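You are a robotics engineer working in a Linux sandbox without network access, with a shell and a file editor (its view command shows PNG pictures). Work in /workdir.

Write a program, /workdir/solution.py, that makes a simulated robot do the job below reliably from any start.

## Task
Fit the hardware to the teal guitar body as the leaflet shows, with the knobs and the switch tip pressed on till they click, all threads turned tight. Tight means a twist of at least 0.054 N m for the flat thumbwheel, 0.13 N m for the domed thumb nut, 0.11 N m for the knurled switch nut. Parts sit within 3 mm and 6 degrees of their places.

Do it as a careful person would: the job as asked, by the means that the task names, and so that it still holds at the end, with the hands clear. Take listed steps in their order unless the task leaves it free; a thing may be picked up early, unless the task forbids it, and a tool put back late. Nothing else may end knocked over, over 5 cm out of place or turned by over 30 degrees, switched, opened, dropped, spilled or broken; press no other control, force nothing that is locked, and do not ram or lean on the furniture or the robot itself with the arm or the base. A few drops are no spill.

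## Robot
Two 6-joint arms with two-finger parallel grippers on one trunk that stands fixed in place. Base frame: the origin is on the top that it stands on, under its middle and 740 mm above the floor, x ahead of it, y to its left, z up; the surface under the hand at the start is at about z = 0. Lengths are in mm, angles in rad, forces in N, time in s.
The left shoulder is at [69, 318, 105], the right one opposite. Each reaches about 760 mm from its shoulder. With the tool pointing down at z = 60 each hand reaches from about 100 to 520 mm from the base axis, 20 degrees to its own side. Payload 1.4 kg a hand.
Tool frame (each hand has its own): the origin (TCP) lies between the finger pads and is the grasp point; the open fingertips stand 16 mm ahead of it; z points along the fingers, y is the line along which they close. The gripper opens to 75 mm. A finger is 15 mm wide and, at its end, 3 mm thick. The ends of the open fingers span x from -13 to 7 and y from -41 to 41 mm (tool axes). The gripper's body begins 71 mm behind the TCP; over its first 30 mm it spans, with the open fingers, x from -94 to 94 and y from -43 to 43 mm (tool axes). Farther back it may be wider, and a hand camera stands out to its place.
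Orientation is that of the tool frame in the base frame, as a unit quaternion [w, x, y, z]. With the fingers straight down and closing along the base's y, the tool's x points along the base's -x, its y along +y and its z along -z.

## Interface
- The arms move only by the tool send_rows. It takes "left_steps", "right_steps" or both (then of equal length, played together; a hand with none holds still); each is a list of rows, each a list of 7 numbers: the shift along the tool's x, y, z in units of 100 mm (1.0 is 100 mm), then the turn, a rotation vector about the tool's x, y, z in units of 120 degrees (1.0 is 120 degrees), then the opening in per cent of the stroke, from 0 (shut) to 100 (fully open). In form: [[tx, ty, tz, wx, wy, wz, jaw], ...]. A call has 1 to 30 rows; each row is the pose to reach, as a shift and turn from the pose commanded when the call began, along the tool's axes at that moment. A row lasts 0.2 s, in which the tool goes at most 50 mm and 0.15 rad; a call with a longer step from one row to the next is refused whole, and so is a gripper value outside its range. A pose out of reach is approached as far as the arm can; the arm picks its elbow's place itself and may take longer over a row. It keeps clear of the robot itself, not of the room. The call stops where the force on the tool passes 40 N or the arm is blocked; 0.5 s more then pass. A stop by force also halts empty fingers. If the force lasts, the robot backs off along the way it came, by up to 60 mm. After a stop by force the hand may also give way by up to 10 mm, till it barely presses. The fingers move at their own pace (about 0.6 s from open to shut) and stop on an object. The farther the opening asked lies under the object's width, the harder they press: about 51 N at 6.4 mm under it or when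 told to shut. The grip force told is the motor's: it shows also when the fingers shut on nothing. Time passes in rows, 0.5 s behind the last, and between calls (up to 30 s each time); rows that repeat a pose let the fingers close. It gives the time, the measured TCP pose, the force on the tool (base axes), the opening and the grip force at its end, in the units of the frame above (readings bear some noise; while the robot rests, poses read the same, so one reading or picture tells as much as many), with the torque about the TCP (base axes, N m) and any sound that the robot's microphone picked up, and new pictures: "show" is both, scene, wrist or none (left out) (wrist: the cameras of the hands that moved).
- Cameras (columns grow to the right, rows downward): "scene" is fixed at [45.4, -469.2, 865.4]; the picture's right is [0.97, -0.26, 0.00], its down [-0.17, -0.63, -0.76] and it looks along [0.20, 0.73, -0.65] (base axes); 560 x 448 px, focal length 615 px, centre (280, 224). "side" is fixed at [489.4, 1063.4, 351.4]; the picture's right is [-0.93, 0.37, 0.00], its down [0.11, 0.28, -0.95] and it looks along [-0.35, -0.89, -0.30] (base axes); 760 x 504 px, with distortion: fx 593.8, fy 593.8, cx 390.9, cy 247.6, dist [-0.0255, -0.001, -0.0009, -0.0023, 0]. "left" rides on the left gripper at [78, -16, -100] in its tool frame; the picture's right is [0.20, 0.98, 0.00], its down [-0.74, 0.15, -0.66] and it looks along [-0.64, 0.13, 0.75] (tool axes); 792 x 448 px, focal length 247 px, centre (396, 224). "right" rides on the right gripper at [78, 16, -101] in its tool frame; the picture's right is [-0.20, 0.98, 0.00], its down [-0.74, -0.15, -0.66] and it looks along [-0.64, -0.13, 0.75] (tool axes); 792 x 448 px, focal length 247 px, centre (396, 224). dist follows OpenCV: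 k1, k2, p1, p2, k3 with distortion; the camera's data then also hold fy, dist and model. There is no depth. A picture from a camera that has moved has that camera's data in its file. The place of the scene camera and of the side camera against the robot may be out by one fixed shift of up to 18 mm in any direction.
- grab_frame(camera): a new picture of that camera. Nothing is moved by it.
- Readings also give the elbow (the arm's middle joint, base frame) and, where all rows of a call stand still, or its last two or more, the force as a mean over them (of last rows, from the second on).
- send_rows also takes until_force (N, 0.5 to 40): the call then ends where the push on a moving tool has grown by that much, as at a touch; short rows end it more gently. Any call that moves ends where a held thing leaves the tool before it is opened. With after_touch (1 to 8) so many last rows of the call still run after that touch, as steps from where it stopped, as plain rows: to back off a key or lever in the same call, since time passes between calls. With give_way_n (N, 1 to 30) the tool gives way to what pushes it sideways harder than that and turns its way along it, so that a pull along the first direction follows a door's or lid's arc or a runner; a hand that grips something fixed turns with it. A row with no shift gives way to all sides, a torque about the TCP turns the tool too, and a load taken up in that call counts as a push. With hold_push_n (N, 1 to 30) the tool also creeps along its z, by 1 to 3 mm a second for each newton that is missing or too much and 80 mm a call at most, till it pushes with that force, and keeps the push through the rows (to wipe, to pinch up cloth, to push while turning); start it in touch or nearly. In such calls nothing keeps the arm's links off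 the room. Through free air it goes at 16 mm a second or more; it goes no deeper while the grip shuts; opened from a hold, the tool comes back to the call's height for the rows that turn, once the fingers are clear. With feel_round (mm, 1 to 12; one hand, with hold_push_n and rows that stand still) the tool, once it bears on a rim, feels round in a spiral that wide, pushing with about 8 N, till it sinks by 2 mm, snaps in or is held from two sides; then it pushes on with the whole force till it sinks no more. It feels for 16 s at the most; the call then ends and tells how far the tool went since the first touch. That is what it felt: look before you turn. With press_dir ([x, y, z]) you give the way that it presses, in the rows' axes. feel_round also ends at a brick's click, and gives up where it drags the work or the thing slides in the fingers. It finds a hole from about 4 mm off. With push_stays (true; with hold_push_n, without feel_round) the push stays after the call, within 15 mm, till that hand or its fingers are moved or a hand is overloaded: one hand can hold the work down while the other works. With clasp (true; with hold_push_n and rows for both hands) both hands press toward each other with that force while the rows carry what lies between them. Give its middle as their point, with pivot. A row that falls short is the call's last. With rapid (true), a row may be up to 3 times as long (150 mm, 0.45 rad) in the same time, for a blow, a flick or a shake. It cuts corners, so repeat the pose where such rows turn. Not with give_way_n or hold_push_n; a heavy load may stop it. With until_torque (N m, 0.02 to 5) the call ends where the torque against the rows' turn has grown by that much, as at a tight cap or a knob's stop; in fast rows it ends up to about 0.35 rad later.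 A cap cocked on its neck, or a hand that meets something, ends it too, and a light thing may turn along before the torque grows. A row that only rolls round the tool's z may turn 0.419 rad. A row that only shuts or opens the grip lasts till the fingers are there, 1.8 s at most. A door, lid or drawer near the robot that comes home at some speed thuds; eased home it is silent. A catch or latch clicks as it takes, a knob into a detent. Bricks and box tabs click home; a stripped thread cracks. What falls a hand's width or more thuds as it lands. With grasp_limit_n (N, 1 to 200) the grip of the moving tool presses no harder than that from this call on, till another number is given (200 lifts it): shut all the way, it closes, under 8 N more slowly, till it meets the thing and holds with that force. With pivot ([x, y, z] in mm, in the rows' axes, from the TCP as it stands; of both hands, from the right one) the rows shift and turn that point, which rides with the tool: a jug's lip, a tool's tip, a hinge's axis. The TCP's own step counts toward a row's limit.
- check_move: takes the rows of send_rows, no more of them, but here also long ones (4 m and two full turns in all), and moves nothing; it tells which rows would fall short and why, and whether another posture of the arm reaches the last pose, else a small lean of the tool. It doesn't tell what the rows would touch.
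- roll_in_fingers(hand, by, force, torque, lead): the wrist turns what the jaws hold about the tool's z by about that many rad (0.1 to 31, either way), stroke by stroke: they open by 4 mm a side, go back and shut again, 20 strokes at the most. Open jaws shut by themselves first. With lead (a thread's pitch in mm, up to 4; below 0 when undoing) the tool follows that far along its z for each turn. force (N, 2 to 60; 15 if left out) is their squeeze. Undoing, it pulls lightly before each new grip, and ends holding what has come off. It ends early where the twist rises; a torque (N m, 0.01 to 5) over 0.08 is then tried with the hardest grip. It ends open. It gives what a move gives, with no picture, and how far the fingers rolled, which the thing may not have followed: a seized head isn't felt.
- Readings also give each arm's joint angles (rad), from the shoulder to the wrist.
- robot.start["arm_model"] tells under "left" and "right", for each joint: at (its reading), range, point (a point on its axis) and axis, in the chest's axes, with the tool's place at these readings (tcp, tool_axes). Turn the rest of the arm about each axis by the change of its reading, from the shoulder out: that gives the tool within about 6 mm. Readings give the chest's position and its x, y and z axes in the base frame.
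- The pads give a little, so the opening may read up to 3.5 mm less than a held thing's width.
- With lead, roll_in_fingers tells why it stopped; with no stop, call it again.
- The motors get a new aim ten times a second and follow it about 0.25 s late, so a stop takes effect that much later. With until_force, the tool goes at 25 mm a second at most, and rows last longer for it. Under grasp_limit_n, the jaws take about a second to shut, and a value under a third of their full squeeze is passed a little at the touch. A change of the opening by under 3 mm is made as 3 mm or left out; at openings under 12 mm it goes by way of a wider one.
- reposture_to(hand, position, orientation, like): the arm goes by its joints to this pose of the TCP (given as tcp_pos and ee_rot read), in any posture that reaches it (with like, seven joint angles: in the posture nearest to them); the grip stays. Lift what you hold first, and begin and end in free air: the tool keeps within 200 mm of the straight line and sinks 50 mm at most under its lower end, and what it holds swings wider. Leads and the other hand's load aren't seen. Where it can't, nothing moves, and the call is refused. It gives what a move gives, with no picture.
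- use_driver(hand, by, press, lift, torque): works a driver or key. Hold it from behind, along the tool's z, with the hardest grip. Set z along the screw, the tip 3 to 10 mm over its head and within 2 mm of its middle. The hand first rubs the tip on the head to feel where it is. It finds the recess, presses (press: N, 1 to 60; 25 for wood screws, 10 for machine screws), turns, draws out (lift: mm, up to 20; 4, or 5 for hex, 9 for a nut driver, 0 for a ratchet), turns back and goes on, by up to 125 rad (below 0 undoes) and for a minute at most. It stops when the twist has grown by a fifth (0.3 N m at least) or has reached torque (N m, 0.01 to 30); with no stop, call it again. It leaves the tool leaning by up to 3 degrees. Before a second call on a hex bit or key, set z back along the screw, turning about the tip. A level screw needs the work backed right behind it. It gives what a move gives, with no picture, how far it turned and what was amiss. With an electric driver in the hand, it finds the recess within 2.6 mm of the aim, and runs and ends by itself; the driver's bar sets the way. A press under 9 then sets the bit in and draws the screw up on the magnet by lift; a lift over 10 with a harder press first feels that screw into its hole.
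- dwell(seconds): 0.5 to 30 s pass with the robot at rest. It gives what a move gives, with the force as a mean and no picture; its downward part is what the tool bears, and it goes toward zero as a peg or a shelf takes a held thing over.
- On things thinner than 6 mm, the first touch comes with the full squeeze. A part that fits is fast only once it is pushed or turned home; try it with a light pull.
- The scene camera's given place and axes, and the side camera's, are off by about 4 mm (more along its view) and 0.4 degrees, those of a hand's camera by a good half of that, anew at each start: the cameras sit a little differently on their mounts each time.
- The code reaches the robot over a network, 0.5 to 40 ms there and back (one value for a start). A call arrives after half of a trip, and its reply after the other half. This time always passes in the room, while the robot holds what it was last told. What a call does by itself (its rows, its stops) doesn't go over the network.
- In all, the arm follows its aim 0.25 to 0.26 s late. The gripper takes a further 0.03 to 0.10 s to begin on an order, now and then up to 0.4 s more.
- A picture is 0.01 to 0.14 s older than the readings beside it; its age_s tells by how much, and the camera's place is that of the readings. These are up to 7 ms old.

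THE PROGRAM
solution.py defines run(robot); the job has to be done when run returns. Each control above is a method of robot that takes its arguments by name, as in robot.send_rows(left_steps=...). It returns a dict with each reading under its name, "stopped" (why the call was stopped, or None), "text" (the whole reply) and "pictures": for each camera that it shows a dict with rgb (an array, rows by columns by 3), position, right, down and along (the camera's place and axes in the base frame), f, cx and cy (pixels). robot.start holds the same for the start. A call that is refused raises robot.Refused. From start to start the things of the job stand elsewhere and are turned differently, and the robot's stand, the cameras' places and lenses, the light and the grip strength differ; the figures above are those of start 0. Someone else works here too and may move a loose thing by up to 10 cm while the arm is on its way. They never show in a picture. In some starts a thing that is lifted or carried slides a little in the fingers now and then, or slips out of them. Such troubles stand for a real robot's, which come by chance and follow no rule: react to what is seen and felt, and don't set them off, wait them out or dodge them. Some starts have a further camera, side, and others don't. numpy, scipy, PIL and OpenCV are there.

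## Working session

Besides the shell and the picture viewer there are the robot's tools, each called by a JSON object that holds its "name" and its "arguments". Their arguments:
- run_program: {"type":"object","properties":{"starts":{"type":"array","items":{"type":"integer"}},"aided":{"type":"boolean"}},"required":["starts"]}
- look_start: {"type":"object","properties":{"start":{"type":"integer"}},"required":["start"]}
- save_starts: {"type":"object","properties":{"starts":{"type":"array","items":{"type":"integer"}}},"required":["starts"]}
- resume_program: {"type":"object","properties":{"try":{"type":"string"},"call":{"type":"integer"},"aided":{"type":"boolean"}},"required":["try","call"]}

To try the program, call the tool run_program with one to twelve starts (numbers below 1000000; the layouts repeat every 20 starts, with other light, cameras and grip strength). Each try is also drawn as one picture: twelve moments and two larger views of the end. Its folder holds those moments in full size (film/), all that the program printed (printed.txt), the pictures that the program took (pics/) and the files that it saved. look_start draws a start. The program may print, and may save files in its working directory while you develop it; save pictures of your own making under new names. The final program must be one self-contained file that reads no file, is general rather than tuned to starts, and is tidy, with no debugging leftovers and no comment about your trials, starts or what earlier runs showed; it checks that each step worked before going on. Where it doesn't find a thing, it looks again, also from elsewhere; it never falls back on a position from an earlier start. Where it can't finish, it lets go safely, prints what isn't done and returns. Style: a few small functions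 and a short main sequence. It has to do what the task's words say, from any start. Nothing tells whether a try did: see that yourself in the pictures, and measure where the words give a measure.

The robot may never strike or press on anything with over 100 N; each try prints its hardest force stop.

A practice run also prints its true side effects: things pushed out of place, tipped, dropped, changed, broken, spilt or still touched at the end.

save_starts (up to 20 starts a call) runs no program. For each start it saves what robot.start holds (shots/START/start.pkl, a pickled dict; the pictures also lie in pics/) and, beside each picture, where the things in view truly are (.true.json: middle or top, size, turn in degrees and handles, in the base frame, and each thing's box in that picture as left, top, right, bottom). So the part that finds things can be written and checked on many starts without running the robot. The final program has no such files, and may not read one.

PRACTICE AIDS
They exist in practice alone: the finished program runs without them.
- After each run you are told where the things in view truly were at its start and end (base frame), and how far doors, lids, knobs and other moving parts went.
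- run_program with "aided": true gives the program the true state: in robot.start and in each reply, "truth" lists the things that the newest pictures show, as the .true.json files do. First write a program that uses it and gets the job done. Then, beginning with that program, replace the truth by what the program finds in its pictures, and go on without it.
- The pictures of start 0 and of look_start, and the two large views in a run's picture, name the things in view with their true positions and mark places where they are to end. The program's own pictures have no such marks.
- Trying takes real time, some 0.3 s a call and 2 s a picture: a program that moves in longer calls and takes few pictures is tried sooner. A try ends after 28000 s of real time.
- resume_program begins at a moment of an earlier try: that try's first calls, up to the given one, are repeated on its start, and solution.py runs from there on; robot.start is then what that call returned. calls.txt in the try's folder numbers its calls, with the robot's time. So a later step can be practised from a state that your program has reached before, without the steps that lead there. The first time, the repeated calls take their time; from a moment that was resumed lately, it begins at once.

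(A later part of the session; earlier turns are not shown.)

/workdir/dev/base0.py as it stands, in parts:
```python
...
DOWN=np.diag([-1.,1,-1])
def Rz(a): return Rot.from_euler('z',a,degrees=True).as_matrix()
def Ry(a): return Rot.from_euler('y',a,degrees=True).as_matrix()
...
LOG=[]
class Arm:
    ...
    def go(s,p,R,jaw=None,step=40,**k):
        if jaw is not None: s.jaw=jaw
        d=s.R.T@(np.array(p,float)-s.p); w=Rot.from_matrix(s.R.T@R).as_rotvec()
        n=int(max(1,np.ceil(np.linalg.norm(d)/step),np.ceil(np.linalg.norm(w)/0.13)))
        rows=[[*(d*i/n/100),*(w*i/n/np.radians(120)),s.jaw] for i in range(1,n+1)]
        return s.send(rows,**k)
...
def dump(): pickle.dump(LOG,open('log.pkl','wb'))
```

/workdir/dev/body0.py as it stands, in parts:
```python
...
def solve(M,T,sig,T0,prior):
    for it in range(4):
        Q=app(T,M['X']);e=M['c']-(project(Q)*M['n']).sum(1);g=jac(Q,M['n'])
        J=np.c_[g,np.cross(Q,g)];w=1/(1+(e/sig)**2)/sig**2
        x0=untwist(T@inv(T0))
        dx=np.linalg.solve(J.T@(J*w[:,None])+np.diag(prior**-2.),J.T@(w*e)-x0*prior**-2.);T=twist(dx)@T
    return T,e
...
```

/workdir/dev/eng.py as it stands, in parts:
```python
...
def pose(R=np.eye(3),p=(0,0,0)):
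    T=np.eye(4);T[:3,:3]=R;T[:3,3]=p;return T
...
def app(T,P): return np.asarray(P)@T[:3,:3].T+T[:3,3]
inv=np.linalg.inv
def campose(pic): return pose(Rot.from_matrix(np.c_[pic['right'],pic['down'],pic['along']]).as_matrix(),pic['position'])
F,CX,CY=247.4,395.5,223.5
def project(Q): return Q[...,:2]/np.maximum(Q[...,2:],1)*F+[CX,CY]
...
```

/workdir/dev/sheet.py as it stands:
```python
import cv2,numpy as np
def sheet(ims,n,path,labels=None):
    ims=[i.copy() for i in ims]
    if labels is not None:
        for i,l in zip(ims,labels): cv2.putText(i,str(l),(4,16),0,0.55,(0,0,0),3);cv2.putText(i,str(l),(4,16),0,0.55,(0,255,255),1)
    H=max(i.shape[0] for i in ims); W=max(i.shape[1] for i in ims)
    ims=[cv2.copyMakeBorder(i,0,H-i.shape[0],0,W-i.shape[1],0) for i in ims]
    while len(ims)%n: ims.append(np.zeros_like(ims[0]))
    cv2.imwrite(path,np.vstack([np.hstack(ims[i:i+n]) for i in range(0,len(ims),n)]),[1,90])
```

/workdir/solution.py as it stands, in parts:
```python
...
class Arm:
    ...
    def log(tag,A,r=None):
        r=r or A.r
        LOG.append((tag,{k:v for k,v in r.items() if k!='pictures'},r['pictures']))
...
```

{"name": "run_program", "arguments": {"starts": [40]}}

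```text
start 40: the program ran to its end; ended at 81 s after 46 calls; force stops 0; side effects: none; picture: runs/007_start40/film.png
truly, at the start (base frame, mm): open black pickup middle [230.0, 325.0, 13.0], turned -34.0 degrees; cream pickup ring middle [375.0, 330.0, 4.0], turned 0.0 degrees; covered gold pickup middle [306.0, 317.0, 13.0], turned -7.0 degrees; cream pickup ring middle [455.0, 327.0, 4.0], turned 12.0 degrees; saddle bridge middle [495.0, 496.0, 7.0], turned -2.0 degrees; tailpiece middle [549.0, 496.0, 7.0], turned 5.0 degrees; jack plate middle [441.0, 422.0, 9.0], turned -64.0 degrees; cream switch washer middle [271.0, 415.0, 2.0], turned -67.0 degrees; flat thumbwheel middle [151.0, 505.0, 3.0], turned -61.0 degrees; domed thumb nut middle [251.0, 536.0, 7.0], turned -86.0 degrees; flat thumbwheel middle [210.0, 513.0, 3.0], turned -62.0 degrees; domed thumb nut middle [176.0, 430.0, 7.0], turned -87.0 degrees; black knob middle [294.0, 551.0, 8.0], turned -86.0 degrees; black knob middle [359.0, 473.0, 8.0], turned -71.0 degrees; orange knob middle [288.0, 484.0, 8.0], turned -87.0 degrees; orange knob middle [140.0, 306.0, 8.0], turned -126.0 degrees
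truly, at the end (base frame, mm): open black pickup middle [230.0, 325.0, 13.0], turned -34.0 degrees; cream pickup ring middle [375.0, 330.0, 4.0], turned 0.0 degrees; covered gold pickup middle [306.0, 317.0, 13.0], turned -7.0 degrees; cream pickup ring middle [455.0, 327.0, 4.0], turned 12.0 degrees; saddle bridge middle [495.0, 496.0, 7.0], turned -2.0 degrees; tailpiece middle [549.0, 496.0, 7.0], turned 5.0 degrees; jack plate middle [441.0, 422.0, 9.0], turned -64.0 degrees; cream switch washer middle [271.0, 415.0, 2.0], turned -67.0 degrees; flat thumbwheel middle [151.0, 505.0, 3.0], turned -61.0 degrees; domed thumb nut middle [251.0, 536.0, 7.0], turned -86.0 degrees; flat thumbwheel middle [210.0, 513.0, 3.0], turned -62.0 degrees; domed thumb nut middle [176.0, 430.0, 7.0], turned -87.0 degrees; black knob middle [294.0, 551.0, 8.0], turned -86.0 degrees; black knob middle [359.0, 473.0, 8.0], turned -71.0 degrees; orange knob middle [288.0, 484.0, 8.0], turned -87.0 degrees; orange knob middle [140.0, 306.0, 8.0], turned -126.0 degrees
```

```bash
cd /workdir/dev; sed -i "s/for run in .*/for run in ['007_start40']:/; s/006_start0\/log/007_start40\/log/; s/'read',Tr\[:3,3\]-prev\[0\]\[:3,3\],//; s/,r\['left_contact_force'\])/)/" steps.py; sed -i "s/^ims=\[.*/ims=[cv2.resize(np.ascontiguousarray(p['right']['rgb'][::-1,::-1,::-1])[130:330,280:520],None,fx=2.4,fy=2.4,interpolation=cv2.INTER_CUBIC)*2 for t,r,p in L if t=='cross']/; /^ims+=/d" steps.py; sed -i 's/INTER_CUBIC)\*2/INTER_CUBIC).astype(float).__mul__(2).clip(0,255).astype(np.uint8)/' steps.py; python3 steps.py
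```

```text
[342.71  63.84  50.6 ] [-1.33  0.95  0.41]
appr [ 0. -0.  0.] true [ 0.21  2.21 -1.06] err [ 0.21  2.21 -1.06] [0.7  0.31 0.21]
appr [ 0. -0.  0.] true [-0.2  -1.31 -0.05] err [-0.2  -1.31 -0.05] [-0.21 -0.23 -0.32]
appr [ 1.3   0.95 -0.7 ] true [ 1.17  1.47 -3.07] err [-0.14  0.52 -2.36] [0.07 0.37 0.26]
appr [-1.27 -0.62  0.04] true [-0.53 -1.06  1.63] err [ 0.74 -0.43  1.59] [-0.07 -0.22 -0.06]
appr [-2.33 -0.22 -1.25] true [-2.72  0.57 -1.4 ] err [-0.4   0.79 -0.15] [0.42 0.06 0.04]
appr [-0.73 -0.54 -0.32] true [-0.57 -0.36 -0.11] err [0.17 0.18 0.21] [-0.36 -0.06 -0.08]
appr [ 0.41  1.04 -0.13] true [ 0.44  1.14 -0.65] err [ 0.02  0.1  -0.52] [ 0.21 -0.12  0.09]
appr [ 1.37 -0.67  0.35] true [ 1.55 -1.55  0.84] err [ 0.19 -0.88  0.49] [-0.2  -0.1   0.07]
appr [ 0.9   0.09 -0.74] true [ 0.11  0.35 -1.57] err [-0.79  0.26 -0.82] [ 0.05  0.13 -0.31]
down [ 0  0 -2] true [ 0.24 -0.17 -1.29] err [ 0.24 -0.17  0.71] [-0.05 -0.08  0.01]
down [ 0  0 -2] true [ 0.1  -0.05 -1.59] err [ 0.1  -0.05  0.41] [-0.03  0.01 -0.01]
down [ 0  0 -2] true [ 0.16 -0.16 -1.33] err [ 0.16 -0.16  0.67] [-0.04 -0.13  0.  ]
down [ 0  0 -2] true [ 0.18 -0.17 -1.66] err [ 0.18 -0.17  0.34] [-0.02 -0.07 -0.01]
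down [0 0 8] true [-0.42  0.37  5.49] err [-0.42  0.37 -2.51] [ 0.07  0.21 -0.04]
appr [-0. -0.  0.] true [0.31 0.75 1.42] err [0.31 0.75 1.42] [0.2  0.06 0.34]
appr [-0. -0. -0.] true [-0.01 -0.36 -0.67] err [-0.01 -0.36 -0.67] [-0.12  0.09 -0.18]
appr [0.54 0.21 0.36] true [-0.16  0.07  1.27] err [-0.71 -0.15  0.91] [ 0.08 -0.17  0.11]
appr [-0.65 -0.13  0.78] true [-0.37  0.8  -0.21] err [ 0.28  0.93 -0.99] [ 0.05  0.13 -0.04]
appr [ 1.49 -1.26  1.51] true [ 1.42 -2.27  1.34] err [-0.07 -1.01 -0.18] [ 0.01 -0.15 -0.12]
appr [1.35 0.78 0.26] true [1.06 1.15 0.03] err [-0.28  0.37 -0.23] [-0.19  0.41 -0.06]
appr [-0.31  1.46  1.96] true [0.18 1.73 2.57] err [0.5  0.27 0.61] [ 0.07 -0.04  0.21]
appr [1.8  1.32 0.36] true [0.98 0.98 1.32] err [-0.82 -0.34  0.96] [ 0.08 -0.11 -0.17]
appr [-1.21 -0.    0.66] true [-0.49 -0.72  1.  ] err [ 0.72 -0.71  0.35] [-0.08 -0.27  0.1 ]
down [ 0  0 -2] true [ 0.13 -0.01 -1.94] err [ 0.13 -0.01  0.06] [-0.04  0.01 -0.07]
down [ 0  0 -2] true [ 0.02 -0.07 -1.58] err [ 0.02 -0.07  0.42] [-0.01 -0.04 -0.02]
down [ 0  0 -2] true [-0.26  0.12 -2.7 ] err [-0.26  0.12 -0.7 ] [ 0.07 -0.01 -0.04]
down [ 0  0 -2] true [-0.98  0.7  -2.84] err [-0.98  0.7  -0.84] [ 0.08  0.24 -0.01]
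down [0 0 8] true [ 0.23 -0.19  5.43] err [ 0.23 -0.19 -2.57] [-0.02  0.02 -0.01]
```

View /workdir/view/a.jpg

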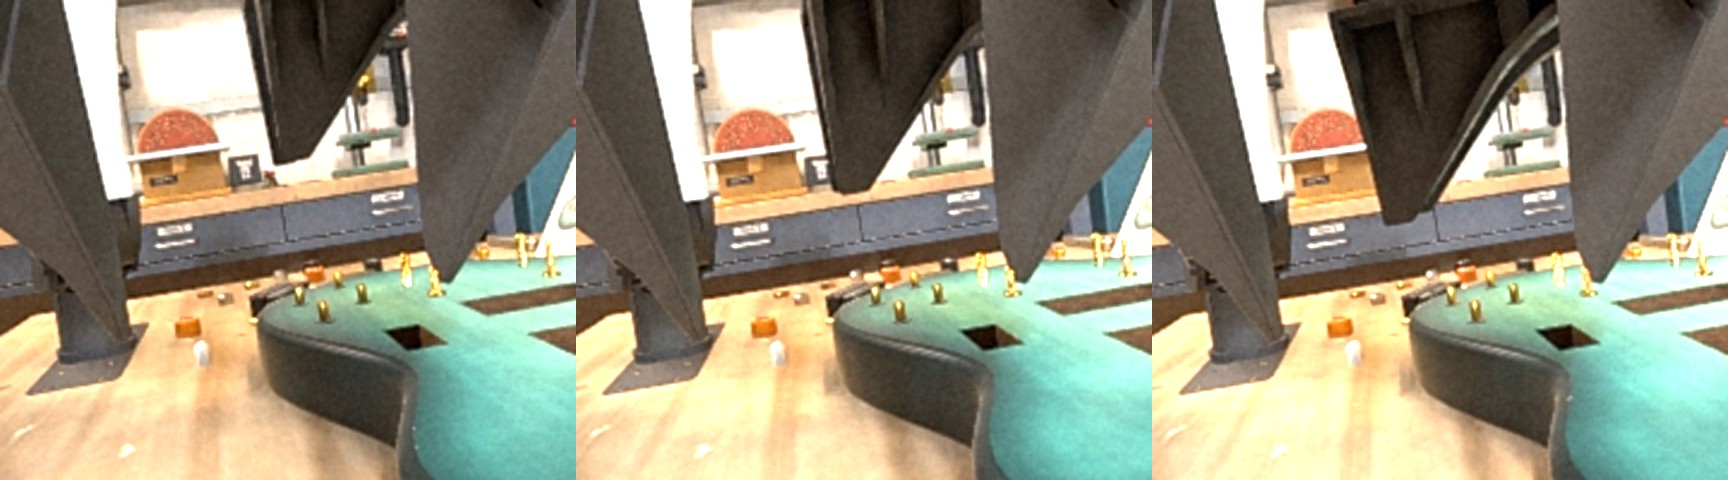

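```bash
cd /workdir; cat dev/base0.py > solution.py; cat >> solution.py <<'E'
def run(robot):
    L=Arm(robot,'left')
    def v(tag,p,R):
        L.go(p,R); r=L.go(p,R,show='wrist'); LOG.append((tag,{k:v for k,v in r.items() if k!='pictures'},r['pictures']['left']))
        if np.linalg.norm(L.p-p)>6: print(tag,np.round(p),L.p,L.F)
    L.go([300,450,130],DOWN,100)
    for p,yaw,tl in [([330,130,120],0,0),([300,100,110],-70,0),([400,140,110],-20,20),([280,180,110],-40,0)]: v(('body',),np.array(p,float),Rz(yaw)@Ry(-tl)@DOWN)
    L.go([300,300,120],DOWN)
    for n,p,yaws in [('tip',[170,200],[0,-35]),('black',[230,325],[-34,40]),('gold',[306,317],[-7,60]),('ring',[375,330],[0,70]),('jack',[441,422],[26,-30]),('bridge',[495,496],[0,50]),('tail',[549,496],[5,45]),('nut',[385,420],[20,-20]),
        ('knob',[359,473],[30,0]),('knobo',[288,484],[30,0]),('washer',[271,415],[30,0]),('dome',[251,536],[45,10]),('wheel',[210,513],[45,10])]:
        for yaw,tl,z,ang in [(yaws[0],28,70,42),(yaws[0],28,66,58),(yaws[1],20,68,36)]:
            if n=='tip': z+=14;tl=15;ang=min(ang,42)-12
            R=Rz(yaw)@Ry(-tl)@DOWN; off=R@[78,-16,-100]; cz=z+off[2]
            C=np.array([*p,8.])+Rz(yaw)@[-(cz-8)*np.tan(np.radians(ang)),-10,cz-8]
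            v((n,p),C-off,R)
    dump()
E
```

```text
(no output)
```

{"name": "run_program", "arguments": {"starts": [20]}}

```text
start 20: the program ran to its end; ended at 98 s after 88 calls; force stops 0; side effects: none; picture: runs/008_start20/film.png
truly, at the start (base frame, mm): open black pickup middle [230.0, 325.0, 13.0], turned -34.0 degrees; cream pickup ring middle [375.0, 330.0, 4.0], turned 0.0 degrees; covered gold pickup middle [306.0, 317.0, 13.0], turned -7.0 degrees; cream pickup ring middle [455.0, 327.0, 4.0], turned 12.0 degrees; saddle bridge middle [495.0, 496.0, 7.0], turned -2.0 degrees; tailpiece middle [549.0, 496.0, 7.0], turned 5.0 degrees; jack plate middle [441.0, 422.0, 9.0], turned -64.0 degrees; cream switch washer middle [271.0, 415.0, 2.0], turned -67.0 degrees; flat thumbwheel middle [151.0, 505.0, 3.0], turned -61.0 degrees; domed thumb nut middle [251.0, 536.0, 7.0], turned -86.0 degrees; flat thumbwheel middle [210.0, 513.0, 3.0], turned -62.0 degrees; domed thumb nut middle [176.0, 430.0, 7.0], turned -87.0 degrees; black knob middle [294.0, 551.0, 8.0], turned -86.0 degrees; black knob middle [359.0, 473.0, 8.0], turned -71.0 degrees; orange knob middle [288.0, 484.0, 8.0], turned -87.0 degrees; orange knob middle [140.0, 306.0, 8.0], turned -126.0 degrees
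truly, at the end (base frame, mm): open black pickup middle [230.0, 325.0, 13.0], turned -34.0 degrees; cream pickup ring middle [375.0, 330.0, 4.0], turned 0.0 degrees; covered gold pickup middle [306.0, 317.0, 13.0], turned -7.0 degrees; cream pickup ring middle [455.0, 327.0, 4.0], turned 12.0 degrees; saddle bridge middle [495.0, 496.0, 7.0], turned -2.0 degrees; tailpiece middle [549.0, 496.0, 7.0], turned 5.0 degrees; jack plate middle [441.0, 422.0, 9.0], turned -64.0 degrees; cream switch washer middle [271.0, 415.0, 2.0], turned -67.0 degrees; flat thumbwheel middle [151.0, 505.0, 3.0], turned -61.0 degrees; domed thumb nut middle [251.0, 536.0, 7.0], turned -86.0 degrees; flat thumbwheel middle [210.0, 513.0, 3.0], turned -62.0 degrees; domed thumb nut middle [176.0, 430.0, 7.0], turned -87.0 degrees; black knob middle [294.0, 551.0, 8.0], turned -86.0 degrees; black knob middle [359.0, 473.0, 8.0], turned -71.0 degrees; orange knob middle [288.0, 484.0, 8.0], turned -87.0 degrees; orange knob middle [140.0, 306.0, 8.0], turned -126.0 degrees
('black', [230, 325]) [245. 322.  70.] [210.3 206.8  81.2] [ 0.2 -0.2  0.6]
('black', [230, 325]) [184. 363.  66.] [210.2 206.8  81.2] [-0.6  0.4  0.4]
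('black', [230, 325]) [238. 339.  68.] [210.2 206.8  81.2] [-1.  -1.3  0.6]
('gold', [306, 317]) [320. 321.  70.] [210.2 206.9  81.1] [ 0.4 -0.5  0.9]
('gold', [306, 317]) [247. 330.  66.] [210.2 206.9  81.1] [-0.1 -0.5 -0.5]
('washer', [271, 415]) [216. 390.  66.] [241.6 404.6  68.3] [-0.5 -0.2  0.4]
```

```bash
cd /workdir/dev; python3 -c "
import pickle
from sheet import *
from eng import *
L=pickle.load(open('../runs/008_start20/log.pkl','rb'))
big=[];small=[]
for k,(tag,r,pic) in enumerate(L):
    if tag[0]=='body':continue
    uv=project(app(inv(campose(pic)),[*tag[1],8]))+[-8,-4]
    isb=tag[0] in('black','gold','ring','jack','bridge','tail')
    w,h,s=(200,130,2.) if isb else (80,80,3.)
    im=cv2.getRectSubPix(np.ascontiguousarray(pic['rgb'][:,:,::-1]),(w,h),(float(round(uv[0]))+.5,float(round(uv[1]))+.5))[::-1,::-1]
    (big if isb else small).append((k,cv2.resize(im,None,fx=s,fy=s,interpolation=cv2.INTER_CUBIC)))
sheet([i for k,i in big],4,'../view/a.jpg',[k for k,i in big]);sheet([i for k,i in small],6,'../view/b.jpg',[k for k,i in small])
"
```

```text
(no output)
```

View /workdir/view/a.jpg

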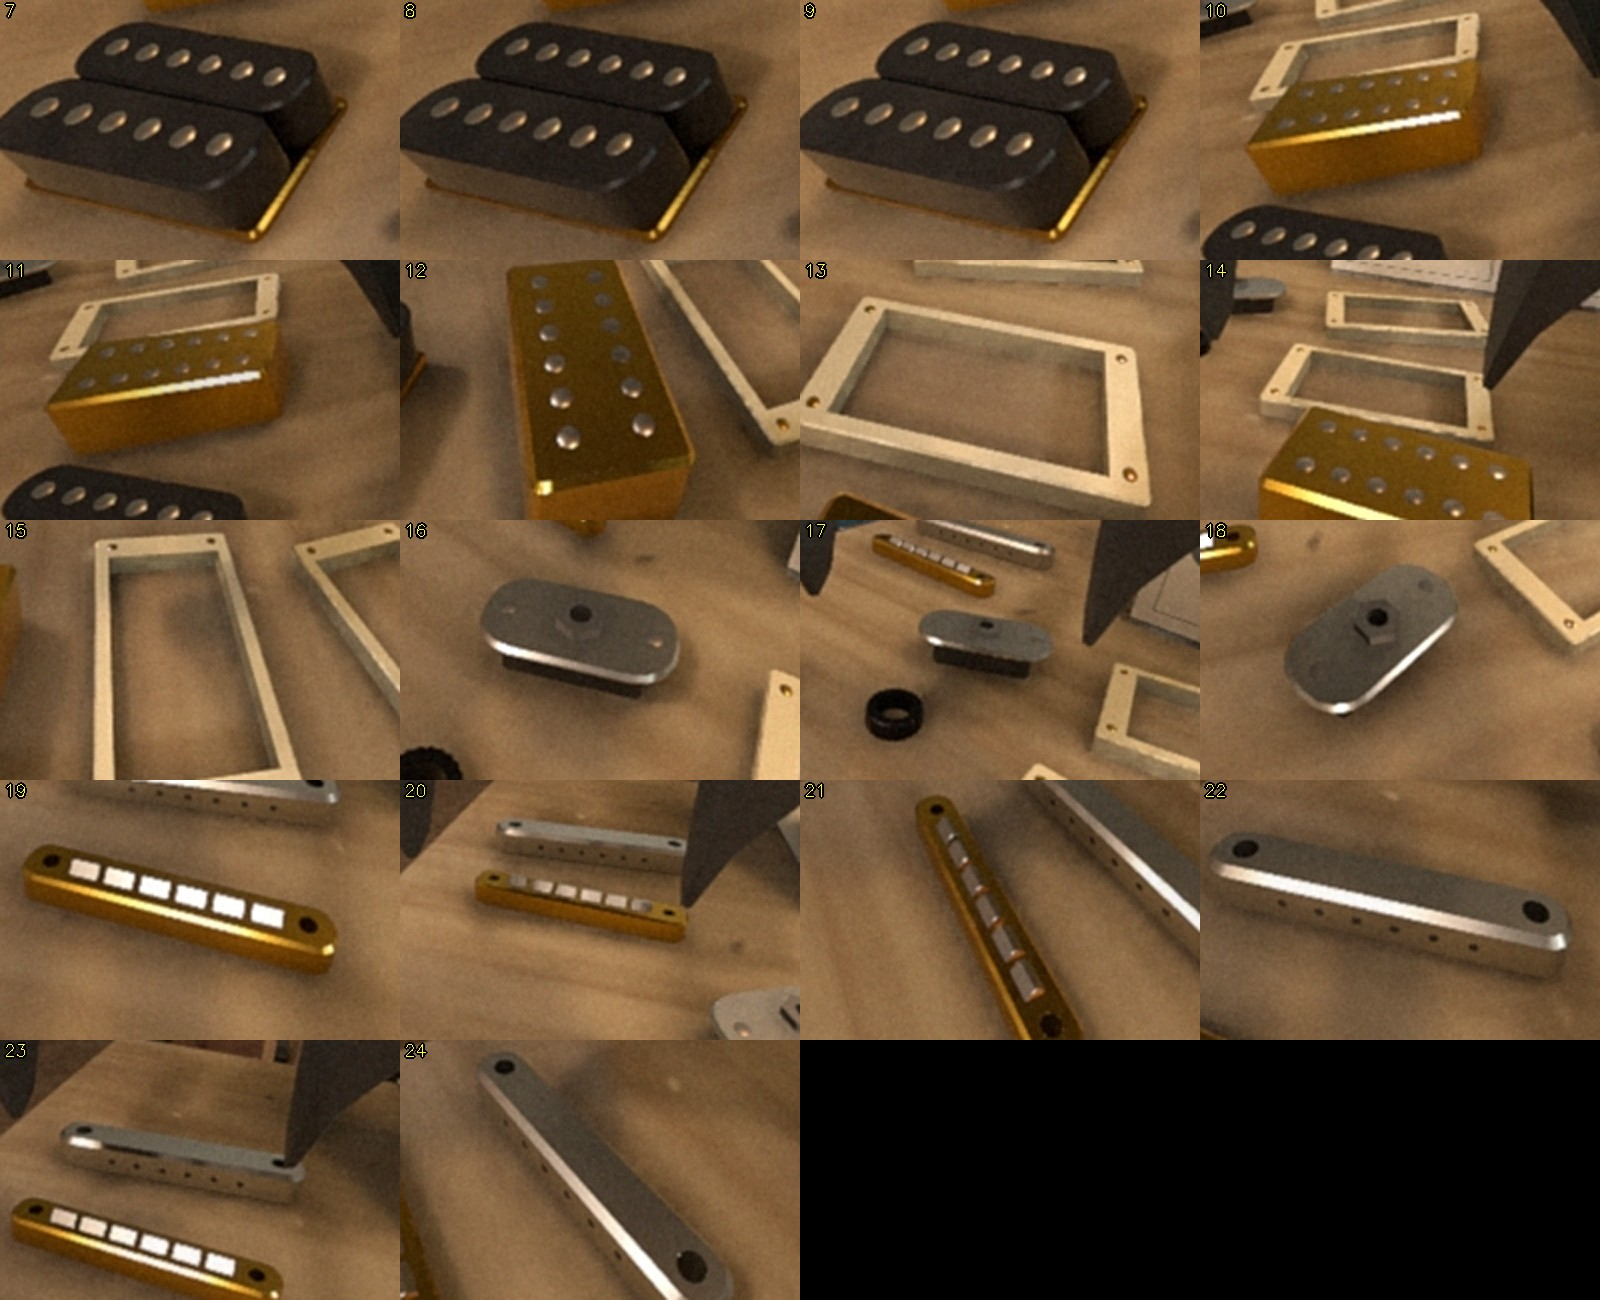

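View /workdir/view/b.jpg

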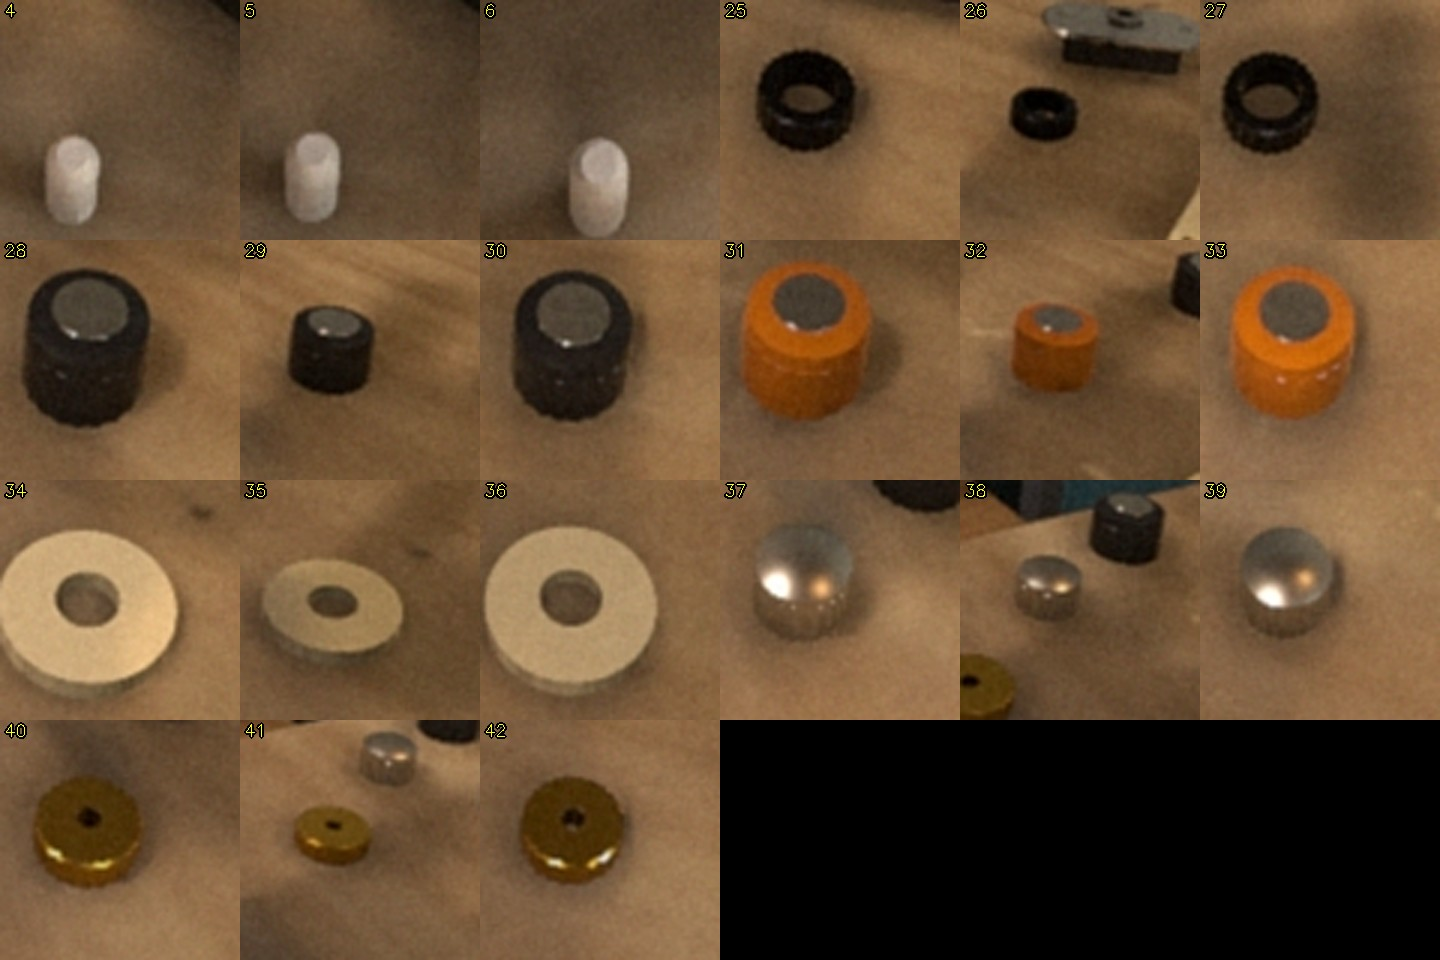

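```bash
cd /workdir; python3 - <<'E'
import json,numpy as np
near=[];far=[]
for s in range(20):
    for t in json.load(open(f'shots/{s}/pics/000_scene.true.json'))['things']:
        c=t['centre'];r=np.hypot(c[0]-60,c[1]-300)
        if r<150:near.append((int(r),s,t['name'].split()[-1],int(np.degrees(np.arctan2(c[1]-300,c[0]-60)))))
        if r>445:far.append((int(r),s,t['name'].split()[-1],int((t['yaw']-np.degrees(np.arctan2(c[1]-300,c[0]-60))))))
print(sorted(near));print(sorted(far))
E
cat dev/base0.py > solution.py; cat >> solution.py <<'E'
def run(robot):
    L=Arm(robot,'left')
    L.go([300,350,130],DOWN,50)
    f=open('out.txt','w');first=True
    for az in (0,-60):
      for r in (70,85,100,120,140,160,180,200):
        line=f'{az} {r}: '
        for yaw in (-115,-100,-85,-70,-45,0,45,70,85,100,115):
            R=Rz(az+yaw)@DOWN;p=np.array([60,300,0])+Rz(az)@[r,0,0]
            pts=[np.array([60,300,0])+Rz(az)@[250,0,100],p+[0,0,100],p+[0,0,60],p+[0,0,18]]
            w=Rot.from_matrix(L.R.T@R).as_rotvec()/np.radians(120)
            t=time.time();c=robot.check_move(left_steps=[[*map(float,L.R.T@(q-L.p)/100),*map(float,w),50] for q in pts])
            if first or (r==100 and yaw==0): print(time.time()-t,c,file=f)
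            first=False
            import re
            print(az,r,yaw,c['text'][:300].replace('\n',' | '),file=f)
E
```

```text
[(76, 2, 'thumbwheel', -27), (76, 4, 'thumbwheel', 17), (80, 0, 'knob', 4), (90, 10, 'knob', 23), (93, 3, 'knob', 4), (97, 12, 'nut', 7), (100, 1, 'nut', 46), (100, 3, 'nut', 36), (100, 18, 'nut', 2), (101, 1, 'thumbwheel', -34), (103, 1, 'knob', 5), (105, 2, 'knob', -51), (105, 9, 'thumbwheel', -43), (112, 4, 'nut', 38), (112, 13, 'knob', 9), (113, 2, 'nut', 0), (114, 3, 'pickup', -44), (114, 9, 'nut', 7), (114, 10, 'pickup', -47), (114, 13, 'pickup', -39), (116, 8, 'knob', 70), (116, 11, 'knob', 62), (117, 7, 'nut', -22), (118, 17, 'knob', -47), (119, 17, 'nut', -19), (120, 17, 'nut', -1), (121, 6, 'nut', -44), (126, 4, 'pickup', -52), (126, 8, 'pickup', -48), (127, 5, 'pickup', -4), (127, 8, 'knob', 21), (129, 1, 'nut', 32), (130, 13, 'thumbwheel', 48), (131, 5, 'nut', 45), (131, 14, 'knob', -33), (134, 12, 'nut', -30), (135, 15, 'knob', 66), (140, 12, 'thumbwheel', -66), (141, 16, 'thumbwheel', 81), (142, 7, 'thumbwheel', 0), (144, 18, 'knob', -78), (149, 7, 'knob', -80)]
[(446, 16, 'bridge', -33), (451, 15, 'plate', -135), (453, 10, 'tailpiece', -9), (455, 15, 'bridge', -29), (460, 9, 'bridge', 3), (464, 11, 'bridge', -49), (470, 4, 'tailpiece', 11), (477, 0, 'bridge', -26), (480, 3, 'tailpiece', -31), (488, 5, 'tailpiece', -9), (488, 12, 'tailpiece', -9), (492, 8, 'tailpiece', -13), (496, 18, 'tailpiece', -22), (506, 11, 'tailpiece', -23), (506, 16, 'tailpiece', -8), (509, 7, 'tailpiece', 14), (517, 15, 'tailpiece', -7), (524, 19, 'tailpiece', -64), (526, 0, 'tailpiece', -16), (538, 14, 'tailpiece', -1), (558, 13, 'tailpiece', -8)]
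```

{"name": "run_program", "arguments": {"starts": [0]}}

```text
start 0: the program ran to its end; ended at 8 s after 177 calls; force stops 0; side effects: none; picture: runs/009_start0/film.png
truly, at the start (base frame, mm): open black pickup middle [230.0, 325.0, 13.0], turned -34.0 degrees; cream pickup ring middle [375.0, 330.0, 4.0], turned 0.0 degrees; covered gold pickup middle [306.0, 317.0, 13.0], turned -7.0 degrees; cream pickup ring middle [455.0, 327.0, 4.0], turned 12.0 degrees; saddle bridge middle [495.0, 496.0, 7.0], turned -2.0 degrees; tailpiece middle [549.0, 496.0, 7.0], turned 5.0 degrees; jack plate middle [441.0, 422.0, 9.0], turned -64.0 degrees; cream switch washer middle [271.0, 415.0, 2.0], turned -67.0 degrees; flat thumbwheel middle [151.0, 505.0, 3.0], turned -61.0 degrees; domed thumb nut middle [251.0, 536.0, 7.0], turned -86.0 degrees; flat thumbwheel middle [210.0, 513.0, 3.0], turned -62.0 degrees; domed thumb nut middle [176.0, 430.0, 7.0], turned -87.0 degrees; black knob middle [294.0, 551.0, 8.0], turned -86.0 degrees; black knob middle [359.0, 473.0, 8.0], turned -71.0 degrees; orange knob middle [288.0, 484.0, 8.0], turned -87.0 degrees; orange knob middle [140.0, 306.0, 8.0], turned -126.0 degrees
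truly, at the end (base frame, mm): open black pickup middle [230.0, 325.0, 13.0], turned -34.0 degrees; cream pickup ring middle [375.0, 330.0, 4.0], turned 0.0 degrees; covered gold pickup middle [306.0, 317.0, 13.0], turned -7.0 degrees; cream pickup ring middle [455.0, 327.0, 4.0], turned 12.0 degrees; saddle bridge middle [495.0, 496.0, 7.0], turned -2.0 degrees; tailpiece middle [549.0, 496.0, 7.0], turned 5.0 degrees; jack plate middle [441.0, 422.0, 9.0], turned -64.0 degrees; cream switch washer middle [271.0, 415.0, 2.0], turned -67.0 degrees; flat thumbwheel middle [151.0, 505.0, 3.0], turned -61.0 degrees; domed thumb nut middle [251.0, 536.0, 7.0], turned -86.0 degrees; flat thumbwheel middle [210.0, 513.0, 3.0], turned -62.0 degrees; domed thumb nut middle [176.0, 430.0, 7.0], turned -87.0 degrees; black knob middle [294.0, 551.0, 8.0], turned -86.0 degrees; black knob middle [359.0, 473.0, 8.0], turned -71.0 degrees; orange knob middle [288.0, 484.0, 8.0], turned -87.0 degrees; orange knob middle [140.0, 306.0, 8.0], turned -126.0 degrees
```

```bash
cd /workdir; head -c 1500 runs/009_start0/out.txt; echo; grep -n '^[0-9]\.' runs/009_start0/out.txt | tail -1 | cut -c1-900
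```

```text
0.14085984230041504 {'stopped': None, 'text': "left hand would fall short: row 2, 3, 4 (row 2: the arm would meet the robot's body; short by 33.0 mm and 0.0 rad; no clear posture reaches the last pose from here)", 'left hand would fall short': "row 2, 3, 4 (row 2: the arm would meet the robot's body; short by 33.0 mm and 0.0 rad; no clear posture reaches the last pose from here)", 'pictures': {}}
0 70 -115 left hand would fall short: row 2, 3, 4 (row 2: the arm would meet the robot's body; short by 33.0 mm and 0.0 rad; no clear posture reaches the last pose from here)
0 70 -100 left hand would fall short: row 2, 3, 4 (row 2: the arm would meet the robot's body; short by 26.0 mm and 0.0 rad; no clear posture reaches the last pose from here)
0 70 -85 left hand would fall short: row 2, 3, 4 (row 2: the arm would meet the robot's body; short by 25.0 mm and 0.0 rad; no clear posture reaches the last pose from here)
0 70 -70 left hand would fall short: row 2, 3, 4 (row 2: the arm would meet the robot's body; short by 25.0 mm and 0.0 rad; no clear posture reaches the last pose from here)
0 70 -45 left hand would fall short: row 2, 3, 4 (row 2: the arm would meet the robot's body; short by 21.0 mm and 0.0 rad; no clear posture reaches the last pose from here)
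0 70 0 left hand would fall short: row 2, 3, 4 (row 2: the arm would meet the robot's body; short by 40.0 mm and 0.0 rad; no clear posture reaches the last pose from here)
0 70 45 left hand would fall short: row 2, 3, 4 (row 2: 
118:0.1166996955871582 {'stopped': None, 'text': "left hand would fall short: row 2, 3, 4 (row 2: the arm would meet the robot's body; short by 6.0 mm and 0.0 rad; no clear posture reaches the last pose from here)", 'left hand would fall short': "row 2, 3, 4 (row 2: the arm would meet the robot's body; short by 6.0 mm and 0.0 rad; no clear posture reaches the last pose from here)", 'pictures': {}}
```

```bash
cd /workdir; python3 - <<'E'
import re,collections
T=collections.defaultdict(list);kinds=set()
for l in open('runs/009_start0/out.txt'):
    m=re.match(r'(-?\d+) (\d+) (-?\d+) (.*)',l)
    if not m: continue
    s=re.search(r'short: row ([\d, ]+) \(row \d: (.*?); short by ([\d.]+)',m[4])
    kinds.add(re.sub(r'[\d.]+','#',m[4]))
    T[m[1],m[2]].append(f"{s[1].replace(', ','')}:{float(s[3]):.0f}" if s else 'ok')
for k,v in T.items(): print(k,' '.join(f'{x:>7}' for x in v))
for k in kinds: print(k[:260])
E
```

```text
('0', '70')  234:33  234:26  234:25  234:25  234:21  234:40  234:23  234:27  234:27  234:27  234:36
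('0', '85')  234:18  234:10   234:9   234:9   234:7  234:23   234:8  234:12  234:12  234:13  234:20
('0', '100')   234:4   34:28   34:24   34:26   34:13   234:8      ok   34:29   34:30   34:33   234:5
('0', '120')    34:4      ok      ok      ok    4:11   34:27      ok      ok      ok      ok    4:45
('0', '140')      ok      ok      ok      ok      ok   34:10      ok      ok      ok      ok      ok
('0', '160')      ok      ok      ok      ok      ok    4:20      ok      ok      ok      ok      ok
('0', '180')      ok      ok      ok      ok      ok      ok      ok      ok      ok      ok      ok
('0', '200')      ok      ok      ok      ok      ok      ok      ok      ok      ok      ok      ok
('-60', '70')  234:36  234:26  234:24  234:24  234:18  234:36  234:22  234:27  234:26  234:29  234:39
('-60', '85')  234:20  234:11   234:9   234:9   234:4  234:21   234:7  234:12  234:11  234:15  234:24
('-60', '100')   234:7   34:32   34:24   34:26   34:13   234:6      ok   34:27   34:27   34:35   234:8
('-60', '120')    34:5    34:5   34:12    34:9    4:36   34:25      ok      ok    4:39   34:14   34:13
('-60', '140')    4:25    4:21      ok      ok      ok    34:8      ok      ok      ok      ok      ok
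('-60', '160')     4:4      ok      ok      ok      ok    4:16      ok      ok      ok      ok      ok
('-60', '180')      ok      ok      ok      ok      ok      ok      ok      ok      ok      ok      ok
('-60', '200')      ok      ok      ok      ok      ok      ok      ok      ok      ok      ok      ok
left hand would fall short: row #, # (row #: the arm would meet the robot's body; short by # mm and # rad; no clear posture reaches the last pose from here)
left hand would fall short: row # (row #: the arm would meet the robot's body; short by # mm and # rad; no clear posture reaches the last pose from here; it does with the tool turned by [#, #, #] rad about the base axes)
left hand would fall short: row #, #, # (row #: the arm would meet the robot's body; short by # mm and # rad; no clear posture reaches the last pose from here)
left hand would fall short: row #, # (row #: the arm would meet the robot's body; short by # mm and # rad; no clear posture reaches the last pose from here; it does with the tool turned by [#, #, #] rad about the base axes)
left hand would fall short: row #, # (row #: the arm would meet the robot's body; short by # mm and # rad; no clear posture reaches the last pose from here; it does with the tool turned by [-#, #, #] rad about the base axes)
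every row is in reach
left hand would fall short: row #, #, # (row #: the arm would meet the robot's body; short by # mm and # rad; no clear posture reaches the last pose from here; it does with the tool turned by [-#, #, #] rad about the base axes)
left hand would fall short: row #, #, # (row #: the arm would meet the robot's body; short by # mm and # rad; no clear posture reaches the last pose from here; it does with the tool turned by [#, #, #] rad about the base axes)
left hand would fall short: row # (row #: the arm would meet the robot's body; short by # mm and # rad; no clear posture reaches the last pose from here; it does with the tool turned by [-#, #, #] rad about the base axes)
```

```bash
cd /workdir/dev
cat > finger.py <<'E'
from eng import *
from sheet import *
import pickle
from scipy.optimize import least_squares
np.set_printoptions(precision=2,suppress=True,linewidth=150)
def rd(r,h):
    e=r[h+'_ee_rot'];return pose(Rot.from_quat([*e[1:],e[0]]).as_matrix(),r[h+'_tcp_pos'])
D=[]
for s in range(20):
    st=pickle.load(open(f'../shots/{s}/start.pkl','rb'))
    for h in('left','right'): D.append(((s,h),h,st[h+'_finger_gap'],st['pictures'][h],inv(rd(st,h))@campose(st['pictures'][h])))
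for s in (0,20):
    for tag,r,p in pickle.load(open(f'../runs/006_start{s}/log.pkl','rb')):
        if tag[0] in('jawL','jawR'):
            h='left' if tag[0]=='jawL' else 'right';D.append(((s,h),h,r[h+'_finger_gap'],p[h],inv(rd(r,h))@campose(p[h])))
NOM={}
for h in('left','right'):
    A=np.array([d[4] for d in D if d[1]==h]);print(h,A[:20,:3,3].mean(0),A[:20,:3,3].std(0),A[20:26,:3,3].mean(0),A[26:,:3,3].mean(0));print(A[:20,:3,3].T)
    NOM[h]=pose(Rot.from_matrix(A[:,:3,:3].mean(0)).as_matrix(),A[:20,:3,3].mean(0));print(NOM[h].round(4).tolist(),Rot.from_matrix(A[:20,:3,:3]@NOM[h][:3,:3].T).as_rotvec(degrees=True).std(0))
X=NOM['left']
def tri(obs):
    A=np.zeros((3,3));b=np.zeros(3)
    for u,v,dy in obs:
        d=X[:3,:3]@[(u-CX)/F,(v-CY)/F,1];d/=np.linalg.norm(d);M=np.eye(3)-np.outer(d,d);A+=M;b+=M@(X[:3,3]-[0,dy,0])
    return np.linalg.solve(A,b)
print(tri([(180,298,-37.5),(319,316,0)]),tri([(324,176,-37.5),(391,188,0)]),tri([(460,200,37.5),(394,188,0)]))
ims=[cv2.resize(np.ascontiguousarray(d[3]['rgb'][150:400,170:590,::-1]),None,fx=2,fy=2,interpolation=cv2.INTER_CUBIC) for d in D[40:46:2]+D[45:46]]
sheet(ims,2,'../view/a.jpg')
pickle.dump((D,NOM),open('fing.pkl','wb'))
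E
python3 finger.py
```

```text
left [  78.21  -16.32 -101.27] [0.27 0.21 0.2 ] [  78.5   -16.25 -101.45] [  78.14  -16.28 -101.35]
[[  78.54   78.35   78.34   77.81   78.22   78.07   78.16   77.94   78.03   77.86   78.58   78.24   78.43   78.49   78.73   78.14   78.18   77.65
    78.25   78.11]
 [ -16.42  -16.41  -16.51  -16.54  -16.46  -15.67  -16.36  -16.06  -16.34  -16.31  -16.37  -16.33  -16.51  -16.39  -16.31  -16.13  -16.47  -16.21
   -16.01  -16.52]
 [-101.54 -101.49 -101.29 -101.34 -101.24 -101.13 -101.17 -101.64 -101.19 -101.5  -101.02 -101.45 -100.79 -101.44 -101.13 -101.15 -101.38 -101.1
  -101.29 -101.17]]
[[0.2023, -0.7384, -0.6433, 78.2064], [0.9793, 0.1526, 0.1328, -16.3154], [0.0001, -0.6569, 0.754, -101.2712], [0.0, 0.0, 0.0, 1.0]] [0.05 0.06 0.06]
right [  78.15   16.7  -101.45] [0.91 0.63 0.19] [  76.99   14.75 -101.87] [  77.54   16.88 -101.44]
[[  77.21   77.25   77.04   79.37   77.88   78.98   76.99   79.39   79.1    78.39   77.06   77.77   77.3    77.4    77.17   78.37   78.57   79.11
    79.48   79.18]
 [  15.75   16.67   16.66   17.21   17.31   15.97   16.81   17.21   16.25   17.31   15.82   17.41   16.76   17.16   15.22   17.31   17.21   17.15
    16.01   16.81]
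 [-101.85 -101.38 -101.52 -101.5  -101.44 -101.38 -101.62 -101.64 -101.01 -101.73 -101.36 -101.29 -101.31 -101.41 -101.49 -101.38 -101.12 -101.49
  -101.4  -101.69]]
[[-0.2029, -0.7388, -0.6427, 78.1501], [0.9792, -0.1527, -0.1336, 16.7004], [0.0006, -0.6564, 0.7544, -101.4503], [0.0, 0.0, 0.0, 1.0]] [0.06 0.07 0.06]
[  7.46 -24.46 -64.08] [ 2.07 -3.2  18.24] [ 6.69 -2.39 11.14]
```

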